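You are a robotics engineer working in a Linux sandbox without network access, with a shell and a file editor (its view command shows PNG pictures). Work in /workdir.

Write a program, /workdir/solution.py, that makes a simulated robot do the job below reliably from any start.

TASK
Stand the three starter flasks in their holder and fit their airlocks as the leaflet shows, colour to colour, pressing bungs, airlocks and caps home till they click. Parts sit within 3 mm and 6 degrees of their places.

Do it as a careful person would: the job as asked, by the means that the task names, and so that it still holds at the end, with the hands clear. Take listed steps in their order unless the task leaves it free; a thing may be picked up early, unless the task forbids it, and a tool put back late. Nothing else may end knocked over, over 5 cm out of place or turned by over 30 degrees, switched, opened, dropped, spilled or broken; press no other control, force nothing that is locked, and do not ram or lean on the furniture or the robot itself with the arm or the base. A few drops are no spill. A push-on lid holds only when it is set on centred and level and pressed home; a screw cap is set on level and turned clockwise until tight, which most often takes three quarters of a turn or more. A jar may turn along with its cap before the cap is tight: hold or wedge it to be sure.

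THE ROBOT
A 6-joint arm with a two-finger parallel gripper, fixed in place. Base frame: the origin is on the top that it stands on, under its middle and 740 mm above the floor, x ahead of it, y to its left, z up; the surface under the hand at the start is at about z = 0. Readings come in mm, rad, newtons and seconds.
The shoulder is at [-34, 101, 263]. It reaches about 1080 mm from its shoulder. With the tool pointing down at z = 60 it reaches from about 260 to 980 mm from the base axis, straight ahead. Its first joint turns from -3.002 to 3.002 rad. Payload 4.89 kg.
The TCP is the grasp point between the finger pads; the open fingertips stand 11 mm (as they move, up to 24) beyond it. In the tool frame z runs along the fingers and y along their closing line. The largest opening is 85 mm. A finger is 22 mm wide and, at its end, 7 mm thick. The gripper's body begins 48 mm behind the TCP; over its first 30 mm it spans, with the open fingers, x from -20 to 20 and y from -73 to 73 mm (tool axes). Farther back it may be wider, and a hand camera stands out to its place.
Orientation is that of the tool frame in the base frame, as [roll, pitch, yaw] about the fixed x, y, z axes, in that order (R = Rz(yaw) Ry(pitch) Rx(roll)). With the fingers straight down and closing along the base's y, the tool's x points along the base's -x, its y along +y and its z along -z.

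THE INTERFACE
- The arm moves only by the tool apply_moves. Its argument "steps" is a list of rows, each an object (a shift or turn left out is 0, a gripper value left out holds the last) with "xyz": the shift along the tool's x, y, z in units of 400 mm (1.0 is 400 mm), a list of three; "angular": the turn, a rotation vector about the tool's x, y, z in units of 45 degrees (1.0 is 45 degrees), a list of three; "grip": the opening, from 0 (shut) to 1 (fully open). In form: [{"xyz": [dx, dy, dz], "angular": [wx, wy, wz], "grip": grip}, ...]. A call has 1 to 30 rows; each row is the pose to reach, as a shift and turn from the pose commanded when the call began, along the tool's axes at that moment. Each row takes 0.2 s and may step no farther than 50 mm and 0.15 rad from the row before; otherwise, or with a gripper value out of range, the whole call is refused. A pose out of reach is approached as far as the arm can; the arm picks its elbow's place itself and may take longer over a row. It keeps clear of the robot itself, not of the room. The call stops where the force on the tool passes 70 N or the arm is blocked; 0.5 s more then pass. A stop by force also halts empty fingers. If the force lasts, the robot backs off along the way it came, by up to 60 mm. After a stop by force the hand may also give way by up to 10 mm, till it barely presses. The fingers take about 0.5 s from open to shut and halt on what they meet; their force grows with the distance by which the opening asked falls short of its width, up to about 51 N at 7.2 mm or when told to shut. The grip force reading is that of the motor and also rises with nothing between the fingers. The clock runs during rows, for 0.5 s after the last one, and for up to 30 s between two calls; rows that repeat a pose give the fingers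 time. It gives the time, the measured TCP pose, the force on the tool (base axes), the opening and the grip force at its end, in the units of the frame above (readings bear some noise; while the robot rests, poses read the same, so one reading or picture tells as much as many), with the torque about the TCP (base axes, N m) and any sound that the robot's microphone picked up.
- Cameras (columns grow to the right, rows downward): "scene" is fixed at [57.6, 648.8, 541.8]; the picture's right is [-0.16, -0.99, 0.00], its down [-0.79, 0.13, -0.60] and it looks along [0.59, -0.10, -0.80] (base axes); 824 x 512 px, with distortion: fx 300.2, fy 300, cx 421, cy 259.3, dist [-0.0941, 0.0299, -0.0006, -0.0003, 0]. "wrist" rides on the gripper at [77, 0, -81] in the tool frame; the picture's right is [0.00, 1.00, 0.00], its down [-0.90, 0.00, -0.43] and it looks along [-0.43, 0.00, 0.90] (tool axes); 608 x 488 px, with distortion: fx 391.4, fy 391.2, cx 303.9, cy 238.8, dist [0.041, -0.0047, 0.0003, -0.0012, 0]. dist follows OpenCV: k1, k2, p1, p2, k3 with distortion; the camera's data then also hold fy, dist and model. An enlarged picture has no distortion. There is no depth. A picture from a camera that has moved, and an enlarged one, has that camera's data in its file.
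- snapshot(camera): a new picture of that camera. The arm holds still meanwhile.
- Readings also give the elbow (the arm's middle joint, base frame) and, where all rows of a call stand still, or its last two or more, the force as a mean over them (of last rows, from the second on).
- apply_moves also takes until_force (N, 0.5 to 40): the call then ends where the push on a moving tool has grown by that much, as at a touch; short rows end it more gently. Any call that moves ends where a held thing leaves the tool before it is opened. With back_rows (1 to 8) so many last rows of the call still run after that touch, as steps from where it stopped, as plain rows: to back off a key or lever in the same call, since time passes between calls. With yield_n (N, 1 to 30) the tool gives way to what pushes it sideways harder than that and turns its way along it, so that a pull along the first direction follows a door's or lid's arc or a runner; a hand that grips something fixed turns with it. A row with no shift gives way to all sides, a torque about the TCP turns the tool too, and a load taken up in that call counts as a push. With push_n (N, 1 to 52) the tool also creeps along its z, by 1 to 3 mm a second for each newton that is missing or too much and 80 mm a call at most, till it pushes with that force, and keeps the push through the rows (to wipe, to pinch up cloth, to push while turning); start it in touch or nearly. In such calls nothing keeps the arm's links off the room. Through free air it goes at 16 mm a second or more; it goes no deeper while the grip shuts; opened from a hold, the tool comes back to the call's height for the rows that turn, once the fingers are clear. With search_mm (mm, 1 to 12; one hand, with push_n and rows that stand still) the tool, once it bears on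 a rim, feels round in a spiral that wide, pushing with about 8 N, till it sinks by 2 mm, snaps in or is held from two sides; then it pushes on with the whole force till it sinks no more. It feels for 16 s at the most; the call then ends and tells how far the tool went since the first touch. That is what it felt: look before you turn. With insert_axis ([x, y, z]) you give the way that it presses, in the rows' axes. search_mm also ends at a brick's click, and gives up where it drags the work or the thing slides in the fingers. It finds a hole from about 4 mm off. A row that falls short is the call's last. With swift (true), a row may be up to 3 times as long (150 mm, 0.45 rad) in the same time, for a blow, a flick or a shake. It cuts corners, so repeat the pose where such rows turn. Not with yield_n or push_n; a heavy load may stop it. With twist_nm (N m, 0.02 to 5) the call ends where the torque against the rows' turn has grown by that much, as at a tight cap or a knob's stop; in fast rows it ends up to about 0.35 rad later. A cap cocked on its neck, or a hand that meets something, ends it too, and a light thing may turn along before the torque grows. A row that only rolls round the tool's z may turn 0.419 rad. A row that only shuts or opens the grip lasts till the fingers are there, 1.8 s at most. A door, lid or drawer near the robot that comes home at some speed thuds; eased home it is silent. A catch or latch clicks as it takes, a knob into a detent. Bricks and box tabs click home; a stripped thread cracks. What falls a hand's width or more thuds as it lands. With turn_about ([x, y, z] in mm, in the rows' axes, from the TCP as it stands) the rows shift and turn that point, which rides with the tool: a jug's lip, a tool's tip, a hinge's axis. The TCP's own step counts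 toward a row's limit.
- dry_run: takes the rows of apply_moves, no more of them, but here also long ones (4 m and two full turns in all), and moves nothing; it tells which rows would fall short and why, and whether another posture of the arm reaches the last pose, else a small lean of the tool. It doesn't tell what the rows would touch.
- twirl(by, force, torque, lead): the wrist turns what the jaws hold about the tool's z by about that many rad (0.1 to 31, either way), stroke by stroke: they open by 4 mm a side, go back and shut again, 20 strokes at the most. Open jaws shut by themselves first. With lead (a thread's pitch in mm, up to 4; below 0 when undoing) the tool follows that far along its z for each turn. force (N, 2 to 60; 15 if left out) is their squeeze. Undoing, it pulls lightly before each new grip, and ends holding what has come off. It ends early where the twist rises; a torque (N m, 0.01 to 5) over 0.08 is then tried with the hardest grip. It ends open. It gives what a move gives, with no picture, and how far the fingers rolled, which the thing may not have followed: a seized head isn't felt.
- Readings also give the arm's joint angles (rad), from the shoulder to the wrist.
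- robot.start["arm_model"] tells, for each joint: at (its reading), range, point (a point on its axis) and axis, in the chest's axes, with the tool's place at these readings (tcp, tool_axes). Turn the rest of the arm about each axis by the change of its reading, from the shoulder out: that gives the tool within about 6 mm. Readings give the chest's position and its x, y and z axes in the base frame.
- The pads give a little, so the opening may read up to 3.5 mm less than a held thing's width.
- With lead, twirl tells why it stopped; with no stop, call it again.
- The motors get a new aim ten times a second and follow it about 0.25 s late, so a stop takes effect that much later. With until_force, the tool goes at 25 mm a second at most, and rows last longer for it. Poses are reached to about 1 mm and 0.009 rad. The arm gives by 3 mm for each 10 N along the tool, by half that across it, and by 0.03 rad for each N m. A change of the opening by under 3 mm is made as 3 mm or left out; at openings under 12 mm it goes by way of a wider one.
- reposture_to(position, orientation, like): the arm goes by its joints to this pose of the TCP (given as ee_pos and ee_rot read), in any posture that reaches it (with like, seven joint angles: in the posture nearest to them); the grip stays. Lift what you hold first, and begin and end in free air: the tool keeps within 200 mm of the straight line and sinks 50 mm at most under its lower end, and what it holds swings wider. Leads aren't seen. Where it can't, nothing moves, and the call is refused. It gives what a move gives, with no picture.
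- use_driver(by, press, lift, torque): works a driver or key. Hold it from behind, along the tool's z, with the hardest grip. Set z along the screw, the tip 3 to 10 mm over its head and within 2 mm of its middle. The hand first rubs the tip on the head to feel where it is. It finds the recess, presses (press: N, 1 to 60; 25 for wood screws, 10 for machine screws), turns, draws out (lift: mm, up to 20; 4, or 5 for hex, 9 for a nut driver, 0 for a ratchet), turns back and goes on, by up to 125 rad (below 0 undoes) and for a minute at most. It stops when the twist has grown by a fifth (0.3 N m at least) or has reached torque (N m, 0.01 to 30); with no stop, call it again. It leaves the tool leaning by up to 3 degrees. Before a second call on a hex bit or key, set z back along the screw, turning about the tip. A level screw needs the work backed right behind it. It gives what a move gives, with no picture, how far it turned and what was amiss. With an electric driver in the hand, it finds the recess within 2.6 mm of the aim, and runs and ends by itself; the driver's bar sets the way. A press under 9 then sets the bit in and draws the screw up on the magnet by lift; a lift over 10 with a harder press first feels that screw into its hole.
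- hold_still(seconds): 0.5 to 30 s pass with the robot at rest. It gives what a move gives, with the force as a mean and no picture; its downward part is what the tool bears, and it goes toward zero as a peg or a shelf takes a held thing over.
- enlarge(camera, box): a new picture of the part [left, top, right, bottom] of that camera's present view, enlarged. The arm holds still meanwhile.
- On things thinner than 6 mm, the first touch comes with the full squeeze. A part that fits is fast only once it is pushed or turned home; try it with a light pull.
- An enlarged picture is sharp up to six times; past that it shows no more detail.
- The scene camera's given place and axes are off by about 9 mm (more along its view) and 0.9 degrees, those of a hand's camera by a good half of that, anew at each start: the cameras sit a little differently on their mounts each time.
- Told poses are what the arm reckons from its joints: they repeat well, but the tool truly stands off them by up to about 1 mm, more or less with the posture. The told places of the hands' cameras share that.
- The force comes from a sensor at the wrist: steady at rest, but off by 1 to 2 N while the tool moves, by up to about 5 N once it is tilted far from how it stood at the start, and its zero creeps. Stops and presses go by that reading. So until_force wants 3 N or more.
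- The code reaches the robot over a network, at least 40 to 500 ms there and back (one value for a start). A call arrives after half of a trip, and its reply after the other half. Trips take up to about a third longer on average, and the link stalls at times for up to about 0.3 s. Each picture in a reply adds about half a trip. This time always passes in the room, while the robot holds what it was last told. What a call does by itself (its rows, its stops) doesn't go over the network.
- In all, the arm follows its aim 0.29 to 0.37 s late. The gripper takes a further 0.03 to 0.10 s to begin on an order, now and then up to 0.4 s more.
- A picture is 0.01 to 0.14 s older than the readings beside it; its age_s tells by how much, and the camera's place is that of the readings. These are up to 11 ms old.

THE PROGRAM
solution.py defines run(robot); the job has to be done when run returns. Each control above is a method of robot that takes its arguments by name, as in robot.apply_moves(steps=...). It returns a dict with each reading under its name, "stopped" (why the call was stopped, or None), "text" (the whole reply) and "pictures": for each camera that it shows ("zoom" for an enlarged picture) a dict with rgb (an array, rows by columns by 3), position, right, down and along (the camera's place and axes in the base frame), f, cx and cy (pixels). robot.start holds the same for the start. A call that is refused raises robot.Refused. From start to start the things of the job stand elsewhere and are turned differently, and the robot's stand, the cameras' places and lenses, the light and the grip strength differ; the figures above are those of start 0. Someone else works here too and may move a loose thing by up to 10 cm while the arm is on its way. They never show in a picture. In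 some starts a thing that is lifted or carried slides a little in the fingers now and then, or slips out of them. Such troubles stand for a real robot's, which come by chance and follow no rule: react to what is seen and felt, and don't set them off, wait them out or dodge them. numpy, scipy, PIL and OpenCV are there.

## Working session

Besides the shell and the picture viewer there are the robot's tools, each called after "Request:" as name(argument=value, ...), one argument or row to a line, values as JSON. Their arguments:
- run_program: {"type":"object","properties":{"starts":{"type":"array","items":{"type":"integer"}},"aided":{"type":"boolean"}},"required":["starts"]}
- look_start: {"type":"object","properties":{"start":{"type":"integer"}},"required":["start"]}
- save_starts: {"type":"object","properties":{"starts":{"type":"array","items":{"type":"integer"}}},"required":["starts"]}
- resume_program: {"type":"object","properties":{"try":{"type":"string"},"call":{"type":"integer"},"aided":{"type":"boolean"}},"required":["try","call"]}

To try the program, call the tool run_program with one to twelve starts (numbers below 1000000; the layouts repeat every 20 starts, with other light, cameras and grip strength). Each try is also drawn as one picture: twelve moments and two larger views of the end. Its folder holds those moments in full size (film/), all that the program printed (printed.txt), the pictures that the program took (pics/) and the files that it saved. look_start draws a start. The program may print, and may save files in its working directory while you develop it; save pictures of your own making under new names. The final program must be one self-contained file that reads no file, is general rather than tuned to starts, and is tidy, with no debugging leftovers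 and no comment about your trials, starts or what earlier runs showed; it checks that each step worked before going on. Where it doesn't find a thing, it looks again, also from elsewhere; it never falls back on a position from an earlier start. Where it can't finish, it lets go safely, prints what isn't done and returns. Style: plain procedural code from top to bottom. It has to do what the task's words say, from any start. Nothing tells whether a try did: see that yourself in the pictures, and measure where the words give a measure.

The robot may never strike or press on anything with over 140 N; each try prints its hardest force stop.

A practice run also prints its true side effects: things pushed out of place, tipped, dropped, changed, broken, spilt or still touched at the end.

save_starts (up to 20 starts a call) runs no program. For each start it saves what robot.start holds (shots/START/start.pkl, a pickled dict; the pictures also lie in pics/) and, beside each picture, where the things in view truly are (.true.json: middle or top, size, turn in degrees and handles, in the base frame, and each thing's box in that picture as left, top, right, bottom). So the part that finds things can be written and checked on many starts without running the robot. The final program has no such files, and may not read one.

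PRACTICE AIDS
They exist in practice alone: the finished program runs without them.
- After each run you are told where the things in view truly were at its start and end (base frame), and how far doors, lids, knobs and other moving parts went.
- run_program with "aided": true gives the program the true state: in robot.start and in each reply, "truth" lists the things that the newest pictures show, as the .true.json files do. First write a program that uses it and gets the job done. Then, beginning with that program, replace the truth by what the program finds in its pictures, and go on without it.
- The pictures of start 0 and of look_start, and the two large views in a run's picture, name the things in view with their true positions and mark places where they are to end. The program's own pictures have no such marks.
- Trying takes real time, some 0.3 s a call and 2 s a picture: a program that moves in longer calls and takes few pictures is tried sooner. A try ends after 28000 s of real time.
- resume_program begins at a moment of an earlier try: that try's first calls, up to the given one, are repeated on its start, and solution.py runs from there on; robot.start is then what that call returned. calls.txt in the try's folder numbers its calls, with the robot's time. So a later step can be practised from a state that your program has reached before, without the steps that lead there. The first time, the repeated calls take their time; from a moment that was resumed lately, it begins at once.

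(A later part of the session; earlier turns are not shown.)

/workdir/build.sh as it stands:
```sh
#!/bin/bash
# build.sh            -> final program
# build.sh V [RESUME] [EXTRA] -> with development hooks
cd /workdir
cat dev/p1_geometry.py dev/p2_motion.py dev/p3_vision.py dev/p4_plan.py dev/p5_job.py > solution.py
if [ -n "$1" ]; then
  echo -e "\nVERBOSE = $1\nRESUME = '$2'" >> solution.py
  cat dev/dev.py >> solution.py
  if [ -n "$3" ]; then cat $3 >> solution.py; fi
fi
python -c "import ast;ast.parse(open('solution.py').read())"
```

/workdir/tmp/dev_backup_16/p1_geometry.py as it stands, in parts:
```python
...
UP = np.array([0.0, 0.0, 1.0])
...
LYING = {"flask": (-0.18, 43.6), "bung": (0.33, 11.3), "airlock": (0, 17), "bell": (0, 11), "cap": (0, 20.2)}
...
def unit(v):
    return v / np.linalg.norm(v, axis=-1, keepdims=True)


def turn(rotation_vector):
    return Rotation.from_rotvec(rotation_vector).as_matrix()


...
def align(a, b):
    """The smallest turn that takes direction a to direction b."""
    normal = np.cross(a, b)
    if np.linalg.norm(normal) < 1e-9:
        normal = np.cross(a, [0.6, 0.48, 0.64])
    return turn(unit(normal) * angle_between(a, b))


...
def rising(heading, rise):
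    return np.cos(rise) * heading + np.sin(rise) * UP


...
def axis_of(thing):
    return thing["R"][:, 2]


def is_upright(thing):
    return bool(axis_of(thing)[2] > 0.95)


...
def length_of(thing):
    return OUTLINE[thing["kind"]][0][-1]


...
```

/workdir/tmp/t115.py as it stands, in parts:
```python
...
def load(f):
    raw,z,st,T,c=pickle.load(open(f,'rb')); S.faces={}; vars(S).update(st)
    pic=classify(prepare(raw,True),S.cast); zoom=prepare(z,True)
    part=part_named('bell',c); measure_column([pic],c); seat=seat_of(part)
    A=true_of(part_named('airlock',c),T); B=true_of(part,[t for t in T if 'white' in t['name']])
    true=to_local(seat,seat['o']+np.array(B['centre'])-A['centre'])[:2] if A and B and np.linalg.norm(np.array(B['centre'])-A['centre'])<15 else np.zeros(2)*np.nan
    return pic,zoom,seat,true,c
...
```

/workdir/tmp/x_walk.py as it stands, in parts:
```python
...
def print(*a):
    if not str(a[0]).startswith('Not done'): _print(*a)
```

View /workdir/runs/135_start1180/film.png

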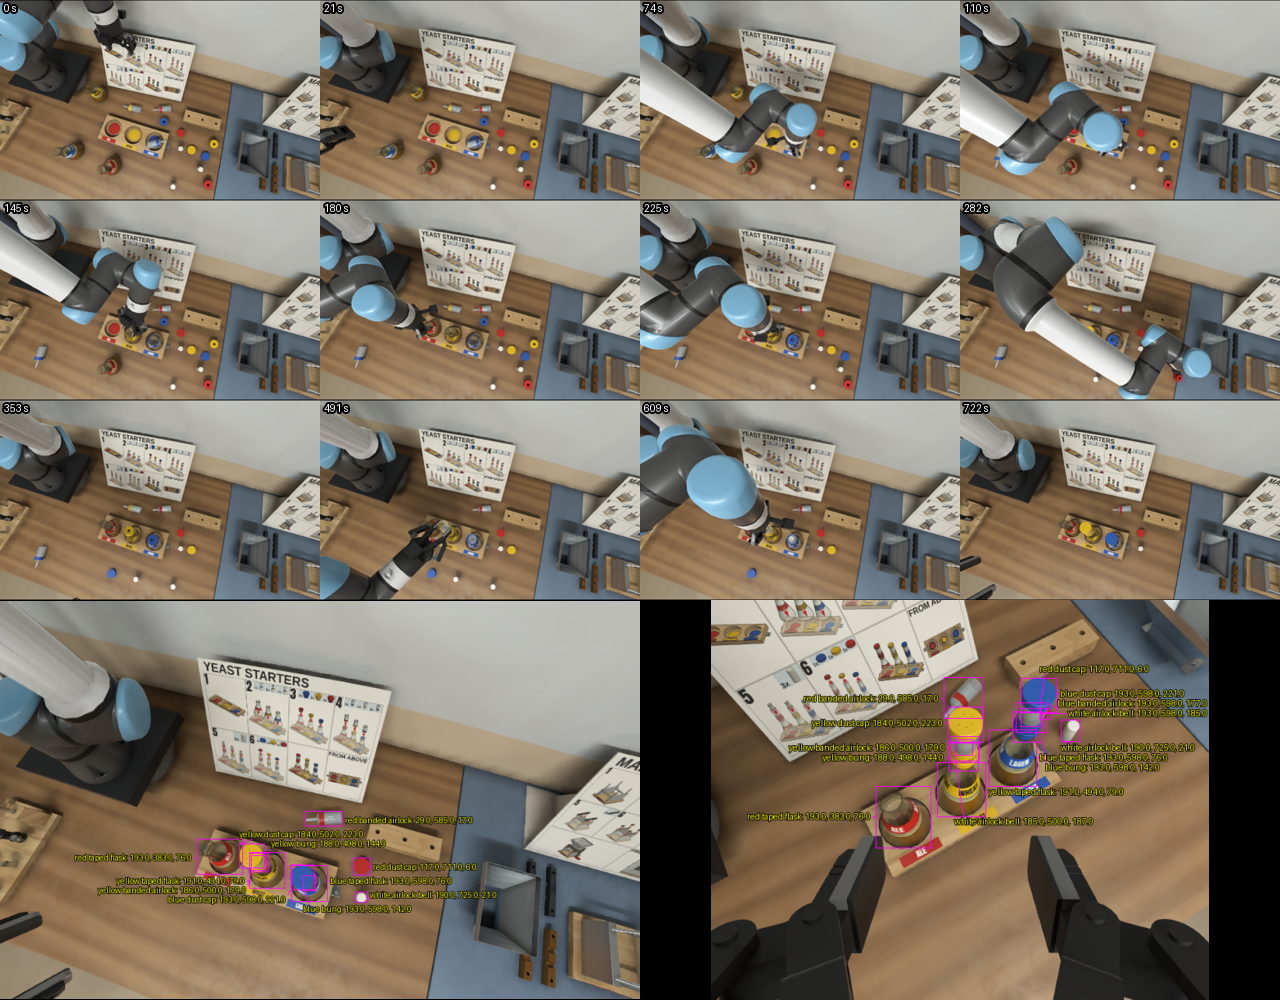

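```bash
cd /workdir; cat dev/dev.py | cut -c1-220; ls runs/135_start1175 runs/135_start1175/log | tail -30; grep -n "INJECT 342" -A22 runs/135_start1175/full.txt | cut -c1-200
```

```text
# ================================================================ development hooks (not part of the final program)
import pickle, time, os, copy
np.set_printoptions(precision=1, suppress=True, linewidth=200)
D = types.SimpleNamespace(calls=0, truth=[], n=0, verbose=VERBOSE)
NAMES = {'flask': 'taped flask', 'bung': 'bung', 'airlock': 'banded airlock', 'bell': 'white airlock bell', 'cap': 'dust cap'}

class Proxy:
    def __init__(self, robot): self.r = robot; self.start = robot.start; self.Refused = robot.Refused
    def __getattr__(self, name):
        def call(**kw):
            D.calls += 1
            reply = getattr(self.r, name)(**kw)
            if reply.get('truth') and name == 'snapshot': D.truth = reply['truth']
            if name == 'snapshot': D.raw = reply['pictures'].get('wrist')
            if 'leant' in reply.get('text', ''): say(0, '  LEANT', D.calls, [l for l in reply['text'].split('\n') if 'leant' in l])
            return reply
        return call

def state():
    return copy.deepcopy({k: v for k, v in vars(S).items() if k not in ('robot', 'reply', 'faces')})

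def true_of(part):
    c = [t for t in D.truth if NAMES[part['kind']] in t['name'] and (part['kind'] == 'bell' or part['colour'] in t['name'])]
    return min(c, key=lambda t: np.linalg.norm(t['centre'] - middle_of(part))) if c else None

def err(part):
    t = true_of(part)
    a = axis_of(part)
    return f"[{name_of(part)} est {middle_of(part)} tilt {np.degrees(np.arccos(np.clip(a[2], -1, 1))):.1f}" + (f" err {middle_of(part) - t['centre']} true tilt {t['tilt']} z {t['foot_top_z']}]" if t else "]")

def wrap(name, before=None, after=None):
    old = globals()[name]
    def new(*a, **k):
        if before: before(*a, **k)
        out = old(*a, **k)
        if after: after(out, *a, **k)
        return out
    globals()[name] = new

def say(level, *a):
    text = ' '.join(str(x) for x in a)
    if level <= D.verbose: print(text)
    with open('full.txt', 'a') as f: f.write(text + '\n')

def on_picture(pic):
    D.n += 1
    os.makedirs('log', exist_ok=True)
    pickle.dump((D.raw, state(), D.truth), open(f'log/p{D.calls:04d}.pkl', 'wb'))

def checkpoint(tag):
    def f(part, *a):
        os.makedirs('log', exist_ok=True)
        pickle.dump(state(), open(f'log/c{D.calls:04d}.pkl', 'wb'))
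        say(1, f"== {tag} {name_of(part)} {part['colour']} call {D.calls} t {S.reply['time']} cpu {time.process_time():.0f}")
    return f

def on_send(ok, poses, **k):
    extra = f" h {S.held['o']}" if S.held is not None else ''
    say(3, f"    {D.calls} t{S.reply['time']} n{len(poses)} {k or ''} p {S.p} off {S.p - S.aim_p} F {S.force} T {np.array(S.reply['torque']).round(2).tolist()} w {S.width}{extra} {S.reply.get('heard') or ''} {(S.reply['s

def on_plan(plan, part, goals, *a):
    if plan is None: say(2, '  plan: none for', name_of(part)); return
    g, pick, goal = plan
    say(2, f"  plan {name_of(part)}: lean {np.degrees(np.arctan2(-g['R'][0, 2], -g['R'][2, 2])):.0f} lowest {g['lowest']} cost {g['cost']:.0f}+{pick['cost']:.0f} open {pick['opening']} away {pick['away']}")

wrap('take_picture', after=on_picture)
wrap('fit', before=checkpoint('fit'), after=lambda out, part: say(1, '  done', 'clicked' if S.clicked else 'NO CLICK', err(part)))
wrap('move_aside', before=checkpoint('aside'), after=lambda out, part: say(1, '  done', err(part)))
wrap('send', after=on_send)
wrap('plan_move', after=on_plan)
wrap('look_again', after=lambda out, part, *a: say(2, f'  look {D.calls}: moved {0 if out else 99}', err(part)))
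wrap('look_at_load', before=lambda part, goal: setattr(D, 'g', dict(S.grasp)),
     after=lambda out, part, goal: say(2, f'  load {D.calls}: shift', on_axis(S.grasp, S.grasp['height']) - on_axis(D.g, D.g['height']), 'turn', np.degrees(turn_vector(S.grasp['R'] @ D.g['R'].T)), err(part), *[err(c) for
wrap('survey', after=lambda out: say(1, 'survey', S.holder['o'], S.mount[:3], np.degrees(S.mount[3:]), [f['kind'] for f in S.fixtures], 'lost', [name_of(p) for p in S.parts if p['state'] == 'lost']))
wrap('search', before=lambda part, *a: say(1, '  SEARCH', name_of(part), D.calls))

wrap('recover', before=lambda part: say(1, '  RECOVER', name_of(part), D.calls, S.p, S.width))
wrap('press_down', before=checkpoint('press'))
_run = run
def run(robot):
    robot = Proxy(robot)
    if RESUME:
        D.calls = int(RESUME[-8:-4])
        S.robot, S.faces = robot, {}
        st = pickle.load(open(RESUME, 'rb'))
        vars(S).update(st[1] if isinstance(st, tuple) else st)
        S.reply = dict(robot.start)
        (experiment if "experiment" in globals() else lambda: (work(), finish()))()
    else:
        _run(robot)

def on_finish(out):
    for t in D.truth:
        if 'flask' in t['name']:
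            c = t['name'].split()[0]
            say(1, "END", c, 'tilt', t['tilt'], t['foot_top_z'], 'centre in holder', to_local(S.holder, np.array(t['centre'])) - (pocket_x(c), 0, 0), 'est', to_local(S.holder, middle_of(part_named('flask', c))) - (pocket
    say(1, "cpu", round(time.process_time()))
wrap('finish', after=on_finish)

def on_settle(out, seat):
    say(1, '  settled', D.calls, 'height', round(height_over(seat), 2))
wrap('settle', after=on_settle)

def on_hang(out, part, pose):
    say(1, '  hung', D.calls - D.hang, 'calls, tilt mrad', round(1000 * angle_between(axis_of(part), axis_of(pose)), 1), 'off', part['o'] - pose['o'])
wrap('hang_bell', before=lambda *a: setattr(D, 'hang', D.calls), after=on_hang)

def on_offset(out, part):
    t, a = true_of(part), true_of(part_named('airlock', part['colour']))
    true = t and a and np.array(t['centre']) - a['centre'] - 8 * axis_of(seat_of(part))
    if getattr(D, 'walk', None) is not None and out is not None:
        off, shift, R = D.walk
        F = np.array([unit(shift), unit(np.cross(axis_of(seat_of(part)), shift))]).T
        say(1, '  WALK', part['colour'], 'from', off @ F, 'moved', (out - off) @ F, 'finger y at', round(np.degrees(np.arctan2(*(R[:, 1] @ F)))), 'F', D.force)
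    D.walk = None
    say(1, '  OFFSET', part['colour'], D.calls, out, None if out is None else round(np.linalg.norm(out), 1), 'true', true)
wrap('bell_offset', after=on_offset)
wrap('walk_bell', after=lambda out, part, offset, shift, uphill: setattr(D, 'walk', (offset, shift, S.R)))
wrap('slide', before=lambda *a, **k: k.get('step') == 0.7 and setattr(D, 'force', S.force))
D.force = None

def on_flask_offset(out, flask):
    t = true_of(flask); c = true_of(part_named('cap', flask['colour'])); b = true_of(dict(part_named('bell', flask['colour'])))
    say(1, '  FLASK', flask['colour'], D.calls, (out @ S.holder['R'])[:2], round(np.linalg.norm(out), 1), 'true', t and (to_local(S.holder, np.array(t['centre'])) - (pocket_x(flask['colour']), 0, 0))[:2], t and t['centre
wrap('flask_offset', after=on_flask_offset)
p0331.pkl
p0333.pkl
p0335.pkl
p0337.pkl
p0347.pkl
p0349.pkl
p0351.pkl
p0353.pkl
p0359.pkl
p0364.pkl
p0366.pkl
p0368.pkl
p0370.pkl
p0372.pkl
p0374.pkl
p0376.pkl
p0378.pkl
p0380.pkl
p0382.pkl
p0384.pkl
p0386.pkl
p0392.pkl
p0402.pkl
p0404.pkl
p0406.pkl
p0414.pkl
p0416.pkl
p0418.pkl
p0420.pkl
p0422.pkl
404:INJECT 342 yellow cap at [137.  69. 239.]
405-    343 t537.6 n3  p [176.5 679.6 259.3] off [-1.2 -0.7  0.4] F [ 0.2 -0.6 -1.7] T [0.02, 0.12, -0.06] w 55.9 h [174.3 676.7 232.9] thud 
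406-    344 t539.3 n3  p [176.5 679.6 259.3] off [-1.2 -0.7  0.4] F [ 0.3 -0.5 -1.7] T [0.01, 0.14, -0.06] w 0.0 h [174.3 676.7 232.9]  
407-  RECOVER yellow cap 344 [176.5 679.6 259.3] 0.0
408-    345 t540.6 n3  p [176.5 679.7 299.6] off [-1.2 -0.6  0.7] F [-0.4 -0.6 -1.6] T [0.02, 0.03, -0.05] w 0.0  
409-  SEARCH yellow cap 345
410-    346 t541.7 n2  p [206.9 697.1 299.5] off [-0.6 -0.5  0.4] F [ 0.  -0.9 -1.7] T [0.09, 0.08, -0.05] w 0.0  
411-    348 t543.6 n5  p [ 56.5 716.8 209.3] off [-0.9 -0.5  0.7] F [-0.1 -1.8 -2. ] T [0.12, -0.07, 0.11] w 0.0  
412-    350 t546.1 n6  p [ 46.9 707.9 184.6] off [-0.6 -0.5  0.8] F [ 0.2 -1.5 -1.7] T [0.13, 0.06, 0.01] w 0.0  
413-  FOUND 351 loose [yellow cap est [ 59.5 663.9   6. ] tilt 180.0 err [ 1.5 -0.1  0. ] true tilt 180 z [0.0, 12.0]]
414-  plan: none for yellow cap
415-  plan: none for yellow cap
416-  plan red cap: lean -24 lowest 1.5 cost 6+3 open 59 away [-24.7  14.2  63.9]
417-== aside red cap red call 351 t 546.1 cpu 93
418-  plan red cap: lean -24 lowest 1.5 cost 6+3 open 59 away [-24.7  14.2  63.9]
419-    352 t550.7 n8  p [ 81.  639.   90.8] off [-0.9 -0.2  0.6] F [ 0.3 -1.3 -1.7] T [0.1, -0.01, 0.08] w 59.2  
420-  look 353: moved 0 [red cap est [109.8 624.    6. ] tilt 0.0 err [ 0.8  1.  -0. ] true tilt 0 z [0.0, 12.0]]
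421-    354 t552.0 n2  p [ 93.8 632.   57.6] off [-1.  -0.6 -0.1] F [-0.4 -1.9 -1.7] T [0.18, -0.09, 0.14] w 59.2  
422-    355 t554.1 n2 {'until_force': 8} p [106.5 626.   26.6] off [-1.2 -0.3  0.2] F [ 0.2 -1.6 -1.3] T [0.14, 0.01, 0.1] w 59.2  
423-    356 t555.8 n1  p [106.5 626.   26.8] off [-1.2 -0.3  0.4] F [-0.2 -1.8 -1.3] T [0.17, -0.05, 0.12] w 40.4  
424-    357 t557.1 n3  p [106.6 626.1  72.2] off [-1.1 -0.2 -0.2] F [ 0.4 -1.6 -1.6] T [0.14, -0.01, 0.07] w 40.4 h [109.9 624.2  45.4]  
425-    358 t562.8 n21  p [421.8 423.3  72. ] off [-1.1 -0.3 -0.8] F [ 0.5 -1.8 -1.3] T [0.17, 0.09, 0.0] w 40.4 h [422.2 419.5  45.2]  
426-  load 359: shift [-0.8  0.  -0.5] turn [-0.  -0.1 -0. ] [red cap est [422.6 420.7  51.4] tilt 0.2 err [ 0.6  0.7 -0.6] true tilt 0 z [45.0, 58.0]] [red airlock est [245.3 430.3 176.7] tilt 0.4 er
```

```bash
cd /workdir; python - <<'EOF'
import sys; sys.path.insert(0,'/workdir/tmp'); from ed import Ed
e=Ed('p4_plan')
e.rep('''    "bung": [(29, 6, 5, (90, 105, 120, 135), 30)],''','''    "bung": [(29, 6, 5, (90, 105, 120, 135), 30), (31, 14, 0, (165, 180), 10)],''')
e.rep('''    "cap": [(41, -15, 7, (120, 135), 30)],''','''    "cap": [(41, -15, 7, (120, 135), 30), (41, 6, 0, (150,), 20), (41, 8, 0, (165, 180), 10)],''')
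e.rep('''    kind, standing, lying = part["kind"], [], []
''','''    kind, standing, lying, upturned = part["kind"], [], [], []
''')
e.rep('''        lying.append(dict(part, o=place + LYING[kind][1] * UP + length_of(part) / 2 * unit(place), state="loose", flat=True,
                          R=align(UP, rising(-unit(place), LYING[kind][0])), drawback=0 if kind == "airlock" else 60 + 60 * part["moves"]))
    return lying if kind == "airlock" else standing + lying * (not is_upright(part))
''','''        lying.append(dict(part, o=place + LYING[kind][1] * UP + length_of(part) / 2 * unit(place), state="loose", flat=True,
                          R=align(UP, rising(-unit(place), LYING[kind][0])),
                          drawback=0 if kind == "airlock" else 60 + 60 * part["moves"]))
        upturned.append(dict(part, o=place + length_of(part) * UP, R=turn([np.pi, 0, 0]), state="loose",
                             drawback=160 + 100 * part["moves"]))
    if kind == "airlock":
        return lying
    return standing + lying * (not is_upright(part)) + upturned * bool(axis_of(part)[2] < -0.9)
''')
EOF
git diff --stat 2>/dev/null; grep -n "def at_rest" -A22 dev/p3_vision.py; grep -n "def is_upright" -A4 dev/*.py; grep -n '"flat"' dev/p*.py | cut -c1-200; ./build.sh 2 /workdir/runs/135_start1175/log/p0351.pkl; python - <<'EOF'
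import pickle
st=pickle.load(open('/workdir/runs/135_start1175/log/p0351.pkl','rb'))[1]
print([(p['kind'],p['colour'],p['state']) for p in st['parts'] if p['kind']=='cap'])
EOF
ls runs/135_start1175/log/c*
```

```text
404:def at_rest(thing):
405-    """The ways in which a loose part may stand off its present pose."""
406-    axis = axis_of(thing)
407-    if abs(axis[2]) > 0.95 and (thing["kind"] == "airlock" or thing["kind"] == "flask" and thing["o"][2] > 3):
408-        return freedom([thing], middle_of(thing), np.eye(3), (12, 12, 3), (0.08, 0.08, 0))
409-    if abs(axis[2]) > 0.95:
410-        return on_table(thing)
411-    along = unit(axis * (1, 1, 0))
412-    frame = np.stack([along, np.cross(UP, along), UP], 1)
413-    if thing["kind"] == "flask":
414-        return freedom([thing], on_axis(thing, 10), frame, (12, 12, 2), (0, 0.15, 0.25))
415-    tipped = thing["kind"] == "airlock" and not thing.get("flat")
416-    return freedom([thing], middle_of(thing), frame, (12, 12, 6 * tipped), (0, 0.25 * tipped, 0.25))
417-
418-
419-def backdrop(pic, thing):
420-    """For each look: where a picture speaks for or against a thing, where else it shows the look, and what is open."""
421-    numbers, faces, looks = draw(pic, [other for other in known_things() if other is not thing])
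422-    covering = np.array([False] + [face[0]["kind"] in CONES for face in faces] + [True])[numbers]
423-    layers = {}
424-    for look in {look for _, look in faces_of(thing) if look < BARE}:
425-        taken = cv2.dilate((covering | (looks[numbers] == look) | (looks[numbers] == GLASS)).astype(np.uint8),
426-                           np.ones((3, 3))) > 0
dev/p1_geometry.py:109:def is_upright(thing):
dev/p1_geometry.py-110-    return bool(axis_of(thing)[2] > 0.95)
dev/p1_geometry.py-111-
dev/p1_geometry.py-112-
dev/p1_geometry.py-113-def yaw_of(thing):
dev/p3_vision.py:415:    tipped = thing["kind"] == "airlock" and not thing.get("flat")
[('cap', 'red', 'loose'), ('cap', 'yellow', 'loose'), ('cap', 'blue', 'fitted')]
runs/135_start1175/log/c0020.pkl
runs/135_start1175/log/c0034.pkl
runs/135_start1175/log/c0052.pkl
runs/135_start1175/log/c0072.pkl
runs/135_start1175/log/c0089.pkl
runs/135_start1175/log/c0110.pkl
runs/135_start1175/log/c0128.pkl
runs/135_start1175/log/c0148.pkl
runs/135_start1175/log/c0170.pkl
runs/135_start1175/log/c0188.pkl
runs/135_start1175/log/c0213.pkl
runs/135_start1175/log/c0235.pkl
runs/135_start1175/log/c0247.pkl
runs/135_start1175/log/c0267.pkl
runs/135_start1175/log/c0300.pkl
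runs/135_start1175/log/c0320.pkl
runs/135_start1175/log/c0335.pkl
runs/135_start1175/log/c0351.pkl
runs/135_start1175/log/c0384.pkl
```

```bash
cd /workdir; ./build.sh 1 /workdir/runs/135_start1175/log/c0351.pkl; sed -n 349,353p runs/135_start1175/calls.txt | cut -c1-120
```

```text
349 543.7 s snapshot
350 546.1 s apply_moves
351 546.2 s snapshot
352 550.7 s apply_moves
353 550.8 s snapshot
```

Request:
resume_program(
  try="135_start1175",
  call=351,
  aided=true,
)

```text
start 1175: the program ran to its end; ended at 684 s after 84 calls; force stops 0; side effects: none; picture: runs/136_start1175/film.png
truly, at the start (base frame, mm): red taped flask middle [447.0, 385.0, 70.0], turned -64.0 degrees; white airlock bell middle [138.0, 962.0, 21.0], turned 99.0 degrees; yellow taped flask middle [118.0, 437.0, 70.0], turned 105.0 degrees; white airlock bell middle [333.0, 545.0, 21.0], turned -144.0 degrees; blue taped flask middle [267.0, 169.0, 70.0], turned 116.0 degrees; white airlock bell middle [105.0, 707.0, 21.0], turned -54.0 degrees; red bung middle [185.0, 845.0, 16.0], turned -90.0 degrees; red banded airlock middle [-33.0, 869.0, 17.0], turned -174.0 degrees; red dust cap middle [109.0, 623.0, 6.0], turned -146.0 degrees; yellow bung middle [318.0, 917.0, 16.0], turned 63.0 degrees; yellow banded airlock middle [231.0, 630.0, 25.0], turned 110.0 degrees; yellow dust cap middle [164.0, 778.0, 6.0], turned -161.0 degrees; blue bung middle [124.0, 539.0, 16.0], turned 143.0 degrees; blue banded airlock middle [352.0, 779.0, 17.0], turned 113.0 degrees; blue dust cap middle [446.0, 836.0, 6.0], turned -22.0 degrees; airlock leaflet middle [-76.0, 520.0, 133.0], turned 86.0 degrees
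truly, at the end (base frame, mm): red taped flask middle [244.0, 432.0, 76.0], turned -44.0 degrees; white airlock bell middle [235.0, 550.0, 187.0], turned -1.0 degrees; yellow taped flask middle [241.0, 543.0, 78.0], turned 104.0 degrees; white airlock bell middle [243.0, 648.0, 185.0], turned -133.0 degrees; blue taped flask middle [243.0, 648.0, 76.0], turned -145.0 degrees; red bung middle [244.0, 432.0, 142.0], turned -116.0 degrees; red banded airlock middle [244.0, 432.0, 177.0], turned 35.0 degrees; red dust cap middle [244.0, 432.0, 221.0], turned 177.0 degrees; yellow bung middle [237.0, 547.0, 144.0], turned 115.0 degrees; yellow banded airlock middle [235.0, 549.0, 179.0], turned -29.0 degrees; yellow dust cap middle [233.0, 551.0, 223.0], turned 142.0 degrees; blue bung middle [243.0, 648.0, 142.0], turned 130.0 degrees; blue banded airlock middle [243.0, 648.0, 177.0], turned -4.0 degrees; blue dust cap middle [243.0, 648.0, 221.0], turned 45.0 degrees
== aside red cap red call 351 t 546.2 cpu 2
  done [red cap est [425.1 418.6   6. ] tilt 0.0 err [2.1 0.6 0. ] true tilt 0 z [0.0, 12.0]]
== aside yellow cap yellow call 366 t 570.8 cpu 6
  done [yellow cap est [384.6 279.5   6. ] tilt 180.0 err [1.6 0.5 0. ] true tilt 180 z [0.0, 12.0]]
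== aside yellow cap yellow call 381 t 598.6 cpu 11
  done [yellow cap est [398.3 189.2  20.2] tilt 90.0 err [-0.7 -0.8  0.2] true tilt 90 z [-2.0, 43.0]]
== fit yellow cap yellow call 397 t 627.4 cpu 13
  done clicked [yellow cap est [233.2 549.1 223.1] tilt 4.6 err [ 0.2 -1.9  0.1] true tilt 4 z [216.0, 231.0]]
== fit red cap red call 419 t 662.0 cpu 15
  done clicked [red cap est [245.4 431.  220.7] tilt 0.3 err [ 1.4 -1.  -0.3] true tilt 0 z [215.0, 227.0]]
END red tilt 0 [6.0, 146.0] centre in holder [ 0.1 -0.6 76. ] est [-2.9 -2.7 75.7]
END yellow tilt 4 [4.0, 153.0] centre in holder [ 3.1  2.5 78. ] est [ 0.6  0.9 78.5]
END blue tilt 0 [6.0, 146.0] centre in holder [ 0.1  0.5 76. ] est [-3.2 -0.6 75.8]
cpu 17
```

```bash
cd /workdir; ls runs | tail -3; cp -r dev tmp/dev_backup_17; ./build.sh; wc -l solution.py; cp solution.py tmp/final_137.py; grep -n "upturned" solution.py; grep -nE "VERBOSE|RESUME|pickle|truth|open\(|INJECT" solution.py; python -m pyflakes solution.py 2>&1 | head; awk 'length>130' solution.py | wc -l
```

```text
135_start1183
135_start1184
136_start1175
1975 solution.py
1287:    kind, standing, lying, upturned = part["kind"], [], [], []
1295:        upturned.append(dict(part, o=place + length_of(part) * UP, R=turn([np.pi, 0, 0]), state="loose",
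1299:    return standing + lying * (not is_upright(part)) + upturned * bool(axis_of(part)[2] < -0.9)
python3.13: No module named pyflakes
1
```

Request:
run_program(
  starts=[2074,2075,2076,2077,2078,2079,2080,2081,2082,2083],
  aided=false,
)

```text
start 2074: the program ran to its end; ended at 644 s after 330 calls; force stops 0; side effects: none; picture: runs/137_start2074/film.png
truly, at the start (base frame, mm): red taped flask middle [279.0, 293.0, 70.0], turned -144.0 degrees; white airlock bell middle [38.0, 632.0, 21.0], turned -114.0 degrees; yellow taped flask middle [9.0, 472.0, 70.0], turned 58.0 degrees; white airlock bell middle [16.0, 562.0, 21.0], turned -154.0 degrees; blue taped flask middle [124.0, 237.0, 70.0], turned 70.0 degrees; white airlock bell middle [277.0, 776.0, 21.0], turned -34.0 degrees; red bung middle [73.0, 934.0, 16.0], turned -167.0 degrees; red banded airlock middle [163.0, 646.0, 25.0], turned -125.0 degrees; red dust cap middle [109.0, 787.0, 6.0], turned 4.0 degrees; yellow bung middle [189.0, 808.0, 16.0], turned -64.0 degrees; yellow banded airlock middle [323.0, 659.0, 17.0], turned 38.0 degrees; yellow dust cap middle [-149.0, 853.0, 6.0], turned 8.0 degrees; blue bung middle [162.0, 914.0, 16.0], turned -62.0 degrees; blue banded airlock middle [30.0, 766.0, 17.0], turned -172.0 degrees; blue dust cap middle [373.0, 812.0, 6.0], turned -44.0 degrees
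truly, at the end (base frame, mm): red taped flask middle [141.0, 432.0, 76.0], turned -117.0 degrees; white airlock bell middle [136.0, 552.0, 187.0], turned -114.0 degrees; yellow taped flask middle [141.0, 544.0, 78.0], turned 59.0 degrees; white airlock bell middle [141.0, 432.0, 185.0], turned -180.0 degrees; blue taped flask middle [142.0, 648.0, 76.0], turned -9.0 degrees; white airlock bell middle [142.0, 650.0, 185.0], turned -24.0 degrees; red bung middle [141.0, 432.0, 142.0], turned 96.0 degrees; red banded airlock middle [141.0, 432.0, 177.0], turned -85.0 degrees; red dust cap middle [141.0, 432.0, 221.0], turned -13.0 degrees; yellow bung middle [139.0, 549.0, 144.0], turned -64.0 degrees; yellow banded airlock middle [137.0, 552.0, 179.0], turned -14.0 degrees; yellow dust cap middle [136.0, 555.0, 223.0], turned -22.0 degrees; blue bung middle [142.0, 648.0, 142.0], turned -125.0 degrees; blue banded airlock middle [142.0, 648.0, 177.0], turned -40.0 degrees; blue dust cap middle [142.0, 648.0, 221.0], turned -36.0 degrees
All three flasks stand in the holder with their airlocks fitted.
The yellow flask leans by 4.5 degrees in its pocket; its middle is 5.4 mm off its place.

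start 2075: the program ran to its end; ended at 702 s after 401 calls; force stops 0; side effects: none; picture: runs/137_start2075/film.png
truly, at the start (base frame, mm): red taped flask middle [447.0, 385.0, 70.0], turned -64.0 degrees; white airlock bell middle [138.0, 962.0, 21.0], turned 99.0 degrees; yellow taped flask middle [118.0, 437.0, 70.0], turned 105.0 degrees; white airlock bell middle [333.0, 545.0, 21.0], turned -144.0 degrees; blue taped flask middle [267.0, 169.0, 70.0], turned 116.0 degrees; white airlock bell middle [105.0, 707.0, 21.0], turned -54.0 degrees; red bung middle [185.0, 845.0, 16.0], turned -90.0 degrees; red banded airlock middle [-33.0, 869.0, 17.0], turned -174.0 degrees; red dust cap middle [109.0, 623.0, 6.0], turned -146.0 degrees; yellow bung middle [318.0, 917.0, 16.0], turned 63.0 degrees; yellow banded airlock middle [231.0, 630.0, 25.0], turned 110.0 degrees; yellow dust cap middle [164.0, 778.0, 6.0], turned -161.0 degrees; blue bung middle [124.0, 539.0, 16.0], turned 143.0 degrees; blue banded airlock middle [352.0, 779.0, 17.0], turned 113.0 degrees; blue dust cap middle [446.0, 836.0, 6.0], turned -22.0 degrees; airlock leaflet middle [-76.0, 520.0, 133.0], turned 86.0 degrees
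truly, at the end (base frame, mm): red taped flask middle [244.0, 433.0, 76.0], turned -43.0 degrees; white airlock bell middle [236.0, 552.0, 187.0], turned 26.0 degrees; yellow taped flask middle [242.0, 544.0, 78.0], turned 104.0 degrees; white airlock bell middle [244.0, 649.0, 185.0], turned -131.0 degrees; blue taped flask middle [243.0, 648.0, 76.0], turned 60.0 degrees; white airlock bell middle [245.0, 434.0, 185.0], turned -99.0 degrees; red bung middle [244.0, 433.0, 142.0], turned -113.0 degrees; red banded airlock middle [244.0, 433.0, 177.0], turned 34.0 degrees; red dust cap middle [244.0, 433.0, 221.0], turned 177.0 degrees; yellow bung middle [239.0, 548.0, 144.0], turned 108.0 degrees; yellow banded airlock middle [238.0, 551.0, 179.0], turned -16.0 degrees; yellow dust cap middle [236.0, 553.0, 223.0], turned -161.0 degrees; blue bung middle [243.0, 648.0, 142.0], turned 133.0 degrees; blue banded airlock middle [243.0, 648.0, 177.0], turned -3.0 degrees; blue dust cap middle [243.0, 648.0, 221.0], turned 53.0 degrees
blue cap: it did not go in
blue cap: it did not go in
All three flasks stand in the holder with their airlocks fitted.
The yellow flask leans by 4.4 degrees in its pocket; its middle is 4.9 mm off its place.

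start 2076: the program ran to its end; ended at 550 s after 311 calls; force stops 0; side effects: none; picture: runs/137_start2076/film.png
truly, at the start (base frame, mm): red taped flask middle [373.0, 252.0, 70.0], turned -106.0 degrees; white airlock bell middle [109.0, 917.0, 21.0], turned 95.0 degrees; yellow taped flask middle [49.0, 553.0, 70.0], turned 83.0 degrees; white airlock bell middle [16.0, 691.0, 21.0], turned -10.0 degrees; blue taped flask middle [52.0, 396.0, 70.0], turned -71.0 degrees; white airlock bell middle [262.0, 860.0, 21.0], turned -73.0 degrees; red bung middle [71.0, 651.0, 16.0], turned 25.0 degrees; red banded airlock middle [114.0, 837.0, 17.0], turned -87.0 degrees; red dust cap middle [310.0, 620.0, 6.0], turned 147.0 degrees; yellow bung middle [132.0, 778.0, 16.0], turned -10.0 degrees; yellow banded airlock middle [70.0, 717.0, 17.0], turned 92.0 degrees; yellow dust cap middle [297.0, 743.0, 6.0], turned -147.0 degrees; blue bung middle [410.0, 943.0, 16.0], turned -180.0 degrees; blue banded airlock middle [237.0, 807.0, 17.0], turned 125.0 degrees; blue dust cap middle [103.0, 873.0, 6.0], turned -86.0 degrees
truly, at the end (base frame, mm): red taped flask middle [193.0, 433.0, 76.0], turned -65.0 degrees; white airlock bell middle [192.0, 432.0, 185.0], turned 135.0 degrees; yellow taped flask middle [192.0, 544.0, 78.0], turned 59.0 degrees; white airlock bell middle [189.0, 552.0, 187.0], turned -20.0 degrees; blue taped flask middle [193.0, 648.0, 76.0], turned -81.0 degrees; white airlock bell middle [194.0, 649.0, 185.0], turned -68.0 degrees; red bung middle [193.0, 433.0, 142.0], turned 1.0 degrees; red banded airlock middle [193.0, 433.0, 177.0], turned 57.0 degrees; red dust cap middle [193.0, 433.0, 221.0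], turned 177.0 degrees; yellow bung middle [190.0, 549.0, 144.0], turned -18.0 degrees; yellow banded airlock middle [189.0, 551.0, 179.0], turned -127.0 degrees; yellow dust cap middle [187.0, 555.0, 223.0], turned -170.0 degrees; blue bung middle [193.0, 648.0, 142.0], turned -47.0 degrees; blue banded airlock middle [193.0, 648.0, 177.0], turned 166.0 degrees; blue dust cap middle [193.0, 648.0, 221.0], turned -145.0 degrees
All three flasks stand in the holder with their airlocks fitted.
The yellow flask leans by 4.7 degrees in its pocket; its middle is 4.8 mm off its place.

start 2077: the program ran to its end; ended at 628 s after 343 calls; force stops 0; side effects: none; picture: runs/137_start2077/film.png
truly, at the start (base frame, mm): red taped flask middle [-6.0, 394.0, 70.0], turned 9.0 degrees; white airlock bell middle [337.0, 773.0, 21.0], turned -2.0 degrees; yellow taped flask middle [129.0, 314.0, 70.0], turned 72.0 degrees; white airlock bell middle [174.0, 932.0, 21.0], turned -174.0 degrees; blue taped flask middle [-34.0, 225.0, 70.0], turned 94.0 degrees; white airlock bell middle [229.0, 754.0, 21.0], turned 131.0 degrees; red bung middle [169.0, 875.0, 16.0], turned 176.0 degrees; red banded airlock middle [58.0, 655.0, 17.0], turned 155.0 degrees; red dust cap middle [-22.0, 587.0, 6.0], turned -170.0 degrees; yellow bung middle [121.0, 803.0, 16.0], turned -29.0 degrees; yellow banded airlock middle [-41.0, 717.0, 17.0], turned 71.0 degrees; yellow dust cap middle [385.0, 655.0, 6.0], turned 56.0 degrees; blue bung middle [232.0, 452.0, 16.0], turned -45.0 degrees; blue banded airlock middle [-11.0, 496.0, 17.0], turned -22.0 degrees; blue dust cap middle [-200.0, 897.0, 6.0], turned 19.0 degrees; airlock leaflet middle [-191.0,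 540.0, 133.0], turned 90.0 degrees
truly, at the end (base frame, mm): red taped flask middle [143.0, 432.0, 76.0], turned -9.0 degrees; white airlock bell middle [144.0, 649.0, 185.0], turned 12.0 degrees; yellow taped flask middle [142.0, 544.0, 78.0], turned 149.0 degrees; white airlock bell middle [138.0, 553.0, 187.0], turned -123.0 degrees; blue taped flask middle [143.0, 648.0, 76.0], turned 13.0 degrees; white airlock bell middle [143.0, 431.0, 185.0], turned 132.0 degrees; red bung middle [143.0, 432.0, 142.0], turned 162.0 degrees; red banded airlock middle [143.0, 432.0, 177.0], turned 44.0 degrees; red dust cap middle [143.0, 432.0, 221.0], turned 154.0 degrees; yellow bung middle [140.0, 549.0, 144.0], turned -32.0 degrees; yellow banded airlock middle [139.0, 551.0, 179.0], turned 9.0 degrees; yellow dust cap middle [137.0, 554.0, 223.0], turned 74.0 degrees; blue bung middle [143.0, 648.0, 142.0], turned -60.0 degrees; blue banded airlock middle [143.0, 648.0, 177.0], turned -7.0 degrees; blue dust cap middle [143.0, 648.0, 221.0], turned 80.0 degrees
All three flasks stand in the holder with their airlocks fitted.
The yellow flask leans by 4.4 degrees in its pocket; its middle is 5.0 mm off its place.

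start 2078: the program ran to its end; ended at 550 s after 372 calls; force stops 0; side effects: none; picture: runs/137_start2078/film.png
truly, at the start (base frame, mm): red taped flask middle [298.0, 501.0, 70.0], turned -26.0 degrees; white airlock bell middle [148.0, 751.0, 21.0], turned -94.0 degrees; yellow taped flask middle [-9.0, 361.0, 70.0], turned 6.0 degrees; white airlock bell middle [184.0, 855.0, 21.0], turned -180.0 degrees; blue taped flask middle [134.0, 172.0, 70.0], turned 64.0 degrees; white airlock bell middle [-24.0, 537.0, 21.0], turned -44.0 degrees; red bung middle [46.0, 877.0, 16.0], turned -12.0 degrees; red banded airlock middle [-164.0, 730.0, 17.0], turned 119.0 degrees; red dust cap middle [273.0, 667.0, 6.0], turned 1.0 degrees; yellow bung middle [200.0, 797.0, 16.0], turned -7.0 degrees; yellow banded airlock middle [-35.0, 832.0, 55.0], turned 95.0 degrees; yellow dust cap middle [-11.0, 606.0, 6.0], turned -39.0 degrees; blue bung middle [19.0, 474.0, 16.0], turned 95.0 degrees; blue banded airlock middle [363.0, 725.0, 17.0], turned 17.0 degrees; blue dust cap middle [276.0, 823.0, 6.0], turned -136.0 degrees
truly, at the end (base frame, mm): red taped flask middle [143.0, 382.0, 76.0], turned -21.0 degrees; white airlock bell middle [143.0, 597.0, 185.0], turned -99.0 degrees; yellow taped flask middle [142.0, 494.0, 78.0], turned -9.0 degrees; white airlock bell middle [137.0, 503.0, 187.0], turned -179.0 degrees; blue taped flask middle [142.0, 598.0, 76.0], turned -36.0 degrees; white airlock bell middle [142.0, 381.0, 185.0], turned -81.0 degrees; red bung middle [143.0, 382.0, 142.0], turned -49.0 degrees; red banded airlock middle [143.0, 382.0, 177.0], turned 162.0 degrees; red dust cap middle [143.0, 382.0, 221.0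], turned 8.0 degrees; yellow bung middle [140.0, 499.0, 144.0], turned -3.0 degrees; yellow banded airlock middle [138.0, 501.0, 179.0], turned 81.0 degrees; yellow dust cap middle [137.0, 504.0, 223.0], turned -47.0 degrees; blue bung middle [142.0, 598.0, 142.0], turned 89.0 degrees; blue banded airlock middle [142.0, 598.0, 177.0], turned 29.0 degrees; blue dust cap middle [142.0, 598.0, 221.0], turned -128.0 degrees; airlock leaflet middle [-186.0, 449.0, 133.0], turned 88.0 degrees
red bung: the fingers did not take it
All three flasks stand in the holder with their airlocks fitted.
The yellow flask leans by 4.5 degrees in its pocket; its middle is 5.7 mm off its place.

start 2079: the program ran to its end; ended at 618 s after 353 calls; force stops 0; side effects: none; picture: runs/137_start2079/film.png
truly, at the start (base frame, mm): red taped flask middle [184.0, 307.0, 70.0], turned -8.0 degrees; white airlock bell middle [147.0, 768.0, 21.0], turned -46.0 degrees; yellow taped flask middle [361.0, 371.0, 70.0], turned -40.0 degrees; white airlock bell middle [16.0, 680.0, 21.0], turned -5.0 degrees; blue taped flask middle [56.0, 205.0, 70.0], turned 127.0 degrees; white airlock bell middle [243.0, 776.0, 21.0], turned 59.0 degrees; red bung middle [434.0, 830.0, 16.0], turned 86.0 degrees; red banded airlock middle [263.0, 933.0, 17.0], turned -27.0 degrees; red dust cap middle [381.0, 551.0, 6.0], turned 50.0 degrees; yellow bung middle [328.0, 829.0, 16.0], turned -52.0 degrees; yellow banded airlock middle [107.0, 470.0, 23.0], turned 167.0 degrees; yellow dust cap middle [411.0, 710.0, 6.0], turned 67.0 degrees; blue bung middle [122.0, 925.0, 16.0], turned 131.0 degrees; blue banded airlock middle [204.0, 668.0, 25.0], turned 5.0 degrees; blue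 dust cap middle [-154.0, 739.0, 6.0], turned -42.0 degrees; airlock leaflet middle [-129.0, 464.0, 133.0], turned 90.0 degrees
truly, at the end (base frame, mm): red taped flask middle [192.0, 433.0, 76.0], turned 4.0 degrees; white airlock bell middle [193.0, 648.0, 185.0], turned -46.0 degrees; yellow taped flask middle [192.0, 544.0, 78.0], turned -9.0 degrees; white airlock bell middle [193.0, 433.0, 185.0], turned -29.0 degrees; blue taped flask middle [193.0, 648.0, 76.0], turned 31.0 degrees; white airlock bell middle [187.0, 551.0, 187.0], turned 55.0 degrees; red bung middle [192.0, 433.0, 142.0], turned 166.0 degrees; red banded airlock middle [192.0, 433.0, 177.0], turned -40.0 degrees; red dust cap middle [192.0, 433.0, 221.0], turned 57.0 degrees; yellow bung middle [189.0, 548.0, 144.0], turned -54.0 degrees; yellow banded airlock middle [187.0, 550.0, 179.0], turned -23.0 degrees; yellow dust cap middle [185.0, 553.0, 223.0], turned 82.0 degrees; blue bung middle [193.0, 648.0, 142.0], turned 65.0 degrees; blue banded airlock middle [193.0, 648.0, 177.0], turned -151.0 degrees; blue dust cap middle [193.0, 648.0, 221.0], turned -35.0 degrees
All three flasks stand in the holder with their airlocks fitted.
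The yellow flask leans by 4.4 degrees in its pocket; its middle is 5.1 mm off its place.

start 2080: the program ran to its end; ended at 712 s after 438 calls; force stops 0; side effects: none; picture: runs/137_start2080/film.png
truly, at the start (base frame, mm): red taped flask middle [358.0, 443.0, 70.0], turned -66.0 degrees; white airlock bell middle [355.0, 734.0, 21.0], turned -94.0 degrees; yellow taped flask middle [48.0, 235.0, 70.0], turned -85.0 degrees; white airlock bell middle [190.0, 725.0, 21.0], turned 113.0 degrees; blue taped flask middle [355.0, 239.0, 70.0], turned -109.0 degrees; white airlock bell middle [253.0, 834.0, 21.0], turned 175.0 degrees; red bung middle [307.0, 884.0, 16.0], turned -151.0 degrees; red banded airlock middle [29.0, 585.0, 17.0], turned -156.0 degrees; red dust cap middle [117.0, 711.0, 6.0], turned 88.0 degrees; yellow bung middle [126.0, 875.0, 16.0], turned -176.0 degrees; yellow banded airlock middle [68.0, 434.0, 17.0], turned -171.0 degrees; yellow dust cap middle [182.0, 780.0, 6.0], turned -75.0 degrees; blue bung middle [91.0, 615.0, 16.0], turned -131.0 degrees; blue banded airlock middle [197.0, 612.0, 25.0], turned -57.0 degrees; blue dust cap middle [193.0, 852.0, 6.0], turned 75.0 degrees; airlock leaflet middle [-128.0, 454.0, 133.0], turned 93.0 degrees
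truly, at the end (base frame, mm): red taped flask middle [194.0, 381.0, 76.0], turned 39.0 degrees; white airlock bell middle [193.0, 598.0, 185.0], turned -84.0 degrees; yellow taped flask middle [192.0, 494.0, 78.0], turned -31.0 degrees; white airlock bell middle [193.0, 380.0, 185.0], turned 89.0 degrees; blue taped flask middle [192.0, 599.0, 76.0], turned -57.0 degrees; white airlock bell middle [186.0, 503.0, 187.0], turned -171.0 degrees; red bung middle [194.0, 381.0, 142.0], turned 120.0 degrees; red banded airlock middle [194.0, 381.0, 177.0], turned 38.0 degrees; red dust cap middle [194.0, 381.0, 221.0], turned 63.0 degrees; yellow bung middle [190.0, 499.0, 144.0], turned 170.0 degrees; yellow banded airlock middle [189.0, 502.0, 179.0], turned -27.0 degrees; yellow dust cap middle [187.0, 505.0, 223.0], turned -105.0 degrees; blue bung middle [192.0, 599.0, 142.0], turned -135.0 degrees; blue banded airlock middle [192.0, 599.0, 177.0], turned 21.0 degrees; blue dust cap middle [192.0, 599.0, 221.0], turned 68.0 degrees
red flask: it slipped from the fingers
red flask: it was not found
red flask: it was not found
bell: it did not go in
All three flasks stand in the holder with their airlocks fitted.
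The yellow flask leans by 4.6 degrees in its pocket; its middle is 4.8 mm off its place.

start 2081: the program ran to its end; ended at 568 s after 325 calls; force stops 0; side effects: none; picture: runs/137_start2081/film.png
truly, at the start (base frame, mm): red taped flask middle [1093.0, -148.0, 70.0], turned -129.0 degrees; white airlock bell middle [798.0, -151.0, 21.0], turned -102.0 degrees; yellow taped flask middle [945.0, -374.0, 70.0], turned -95.0 degrees; white airlock bell middle [573.0, -144.0, 21.0], turned -166.0 degrees; blue taped flask middle [771.0, -21.0, 70.0], turned 78.0 degrees; white airlock bell middle [709.0, -391.0, 21.0], turned 94.0 degrees; red bung middle [398.0, -164.0, 16.0], turned -30.0 degrees; red banded airlock middle [497.0, -213.0, 17.0], turned 162.0 degrees; red dust cap middle [397.0, -265.0, 6.0], turned 17.0 degrees; yellow bung middle [648.0, -366.0, 16.0], turned -7.0 degrees; yellow banded airlock middle [805.0, -349.0, 22.0], turned -48.0 degrees; yellow dust cap middle [654.0, -120.0, 6.0], turned 107.0 degrees; blue bung middle [547.0, -526.0, 16.0], turned -122.0 degrees; blue banded airlock middle [521.0, -318.0, 17.0], turned 95.0 degrees; blue dust cap middle [407.0, -347.0, 6.0], turned 23.0 degrees; grain hopper middle [215.0, -322.0, 50.0], turned -90.0 degrees
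truly, at the end (base frame, mm): red taped flask middle [868.0, -257.0, 76.0], turned 154.0 degrees; white airlock bell middle [653.0, -257.0, 185.0], turned -101.0 degrees; yellow taped flask middle [757.0, -259.0, 78.0], turned 149.0 degrees; white airlock bell middle [751.0, -265.0, 187.0], turned -165.0 degrees; blue taped flask middle [652.0, -257.0, 76.0], turned 53.0 degrees; white airlock bell middle [870.0, -258.0, 185.0], turned 110.0 degrees; red bung middle [868.0, -257.0, 142.0], turned -78.0 degrees; red banded airlock middle [868.0, -257.0, 177.0], turned 108.0 degrees; red dust cap middle [868.0, -257.0, 221.0], turned 47.0 degrees; yellow bung middle [753.0, -263.0, 144.0], turned 2.0 degrees; yellow banded airlock middle [751.0, -265.0, 179.0], turned 90.0 degrees; yellow dust cap middle [749.0, -268.0, 223.0], turned 98.0 degrees; blue bung middle [652.0, -257.0, 142.0], turned -100.0 degrees; blue banded airlock middle [652.0, -257.0, 177.0], turned 136.0 degrees; blue dust cap middle [652.0, -257.0, 221.0], turned 53.0 degrees
All three flasks stand in the holder with their airlocks fitted.
The yellow flask leans by 4.6 degrees in its pocket; its middle is 4.3 mm off its place.

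start 2082: the program ran to its end; ended at 746 s after 429 calls; force stops 0; side effects: none; picture: runs/137_start2082/film.png
truly, at the start (base frame, mm): red taped flask middle [479.0, -273.0, 70.0], turned -174.0 degrees; white airlock bell middle [843.0, -72.0, 21.0], turned -59.0 degrees; yellow taped flask middle [281.0, -335.0, 70.0], turned 48.0 degrees; white airlock bell middle [486.0, 51.0, 21.0], turned 51.0 degrees; blue taped flask middle [125.0, -193.0, 71.0], turned 178.0 degrees; white airlock bell middle [743.0, -227.0, 21.0], turned 36.0 degrees; red bung middle [576.0, -8.0, 16.0], turned -129.0 degrees; red banded airlock middle [725.0, -70.0, 17.0], turned 72.0 degrees; red dust cap middle [812.0, -300.0, 6.0], turned 62.0 degrees; yellow bung middle [723.0, -140.0, 16.0], turned -32.0 degrees; yellow banded airlock middle [363.0, -172.0, 35.0], turned 76.0 degrees; yellow dust cap middle [723.0, 105.0, 6.0], turned -17.0 degrees; blue bung middle [612.0, -312.0, 16.0], turned -106.0 degrees; blue banded airlock middle [476.0, -24.0, 17.0], turned -6.0 degrees; blue dust cap middle [828.0, -217.0, 6.0], turned -151.0 degrees; airlock stand middle [745.0, 22.0, 18.0], turned 0.0 degrees
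truly, at the end (base frame, mm): red taped flask middle [332.0, -143.0, 76.0], turned 65.0 degrees; white airlock bell middle [451.0, -139.0, 187.0], turned -67.0 degrees; yellow taped flask middle [444.0, -142.0, 78.0], turned 81.0 degrees; white airlock bell middle [332.0, -143.0, 185.0], turned 72.0 degrees; blue taped flask middle [125.0, -193.0, 71.0], turned 178.0 degrees; white airlock bell middle [743.0, -227.0, 21.0], turned 36.0 degrees; red bung middle [332.0, -143.0, 142.0], turned -131.0 degrees; red banded airlock middle [332.0, -143.0, 177.0], turned -38.0 degrees; red dust cap middle [332.0, -143.0, 221.0], turned -178.0 degrees; yellow bung middle [449.0, -140.0, 144.0], turned -46.0 degrees; yellow banded airlock middle [451.0, -138.0, 179.0], turned 139.0 degrees; yellow dust cap middle [454.0, -137.0, 223.0], turned -62.0 degrees; blue bung middle [612.0, -312.0, 16.0], turned -106.0 degrees; blue banded airlock middle [476.0, -24.0, 17.0], turned -6.0 degrees; blue dust cap middle [828.0, -217.0, 6.0], turned -151.0 degrees
blue flask: it was not found
blue flask: it was not found
blue flask: it was not found
blue flask: it was not found
blue flask: it was not found
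blue flask: it was not found
blue flask: it was not found
blue flask: it was not found
blue flask: it was not found
blue flask: it was not found
Not done: blue flask, blue bung, blue airlock, blue bell, blue cap
The yellow flask leans by 4.3 degrees in its pocket; its middle is 5.3 mm off its place.

start 2083: the program ran to its end; ended at 553 s after 358 calls; force stops 0; side effects: none; picture: runs/137_start2083/film.png
truly, at the start (base frame, mm): red taped flask middle [322.0, 475.0, 70.0], turned -90.0 degrees; white airlock bell middle [324.0, 753.0, 21.0], turned 43.0 degrees; yellow taped flask middle [42.0, 406.0, 70.0], turned 128.0 degrees; white airlock bell middle [95.0, 698.0, 21.0], turned 109.0 degrees; blue taped flask middle [75.0, 220.0, 70.0], turned -52.0 degrees; white airlock bell middle [342.0, 707.0, 21.0], turned -31.0 degrees; red bung middle [134.0, 807.0, 16.0], turned -111.0 degrees; red banded airlock middle [-160.0, 856.0, 17.0], turned 125.0 degrees; red dust cap middle [84.0, 532.0, 6.0], turned 19.0 degrees; yellow bung middle [237.0, 810.0, 16.0], turned 20.0 degrees; yellow banded airlock middle [-12.0, 569.0, 17.0], turned 172.0 degrees; yellow dust cap middle [368.0, 625.0, 6.0], turned 26.0 degrees; blue bung middle [149.0, 720.0, 16.0], turned -104.0 degrees; blue banded airlock middle [193.0, 609.0, 25.0], turned -94.0 degrees; blue dust cap middle [110.0, 879.0, 6.0], turned 166.0 degrees; airlock stand middle [28.0, 795.0, 18.0], turned 90.0 degrees
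truly, at the end (base frame, mm): red taped flask middle [195.0, 382.0, 76.0], turned -85.0 degrees; white airlock bell middle [193.0, 598.0, 185.0], turned 24.0 degrees; yellow taped flask middle [192.0, 494.0, 78.0], turned 126.0 degrees; white airlock bell middle [195.0, 382.0, 185.0], turned 113.0 degrees; blue taped flask middle [193.0, 598.0, 76.0], turned -145.0 degrees; white airlock bell middle [186.0, 503.0, 187.0], turned -20.0 degrees; red bung middle [195.0, 382.0, 142.0], turned -135.0 degrees; red banded airlock middle [195.0, 382.0, 177.0], turned 37.0 degrees; red dust cap middle [195.0, 382.0, 221.0], turned -11.0 degrees; yellow bung middle [189.0, 498.0, 144.0], turned 13.0 degrees; yellow banded airlock middle [188.0, 501.0, 179.0], turned -34.0 degrees; yellow dust cap middle [186.0, 504.0, 223.0], turned 40.0 degrees; blue bung middle [193.0, 598.0, 142.0], turned -110.0 degrees; blue banded airlock middle [193.0, 598.0, 177.0], turned 18.0 degrees; blue dust cap middle [193.0, 598.0, 221.0], turned 151.0 degrees; airlock leaflet middle [-141.0, 490.0, 133.0], turned 90.0 degrees
All three flasks stand in the holder with their airlocks fitted.
The yellow flask leans by 4.4 degrees in its pocket; its middle is 5.1 mm off its place.
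```

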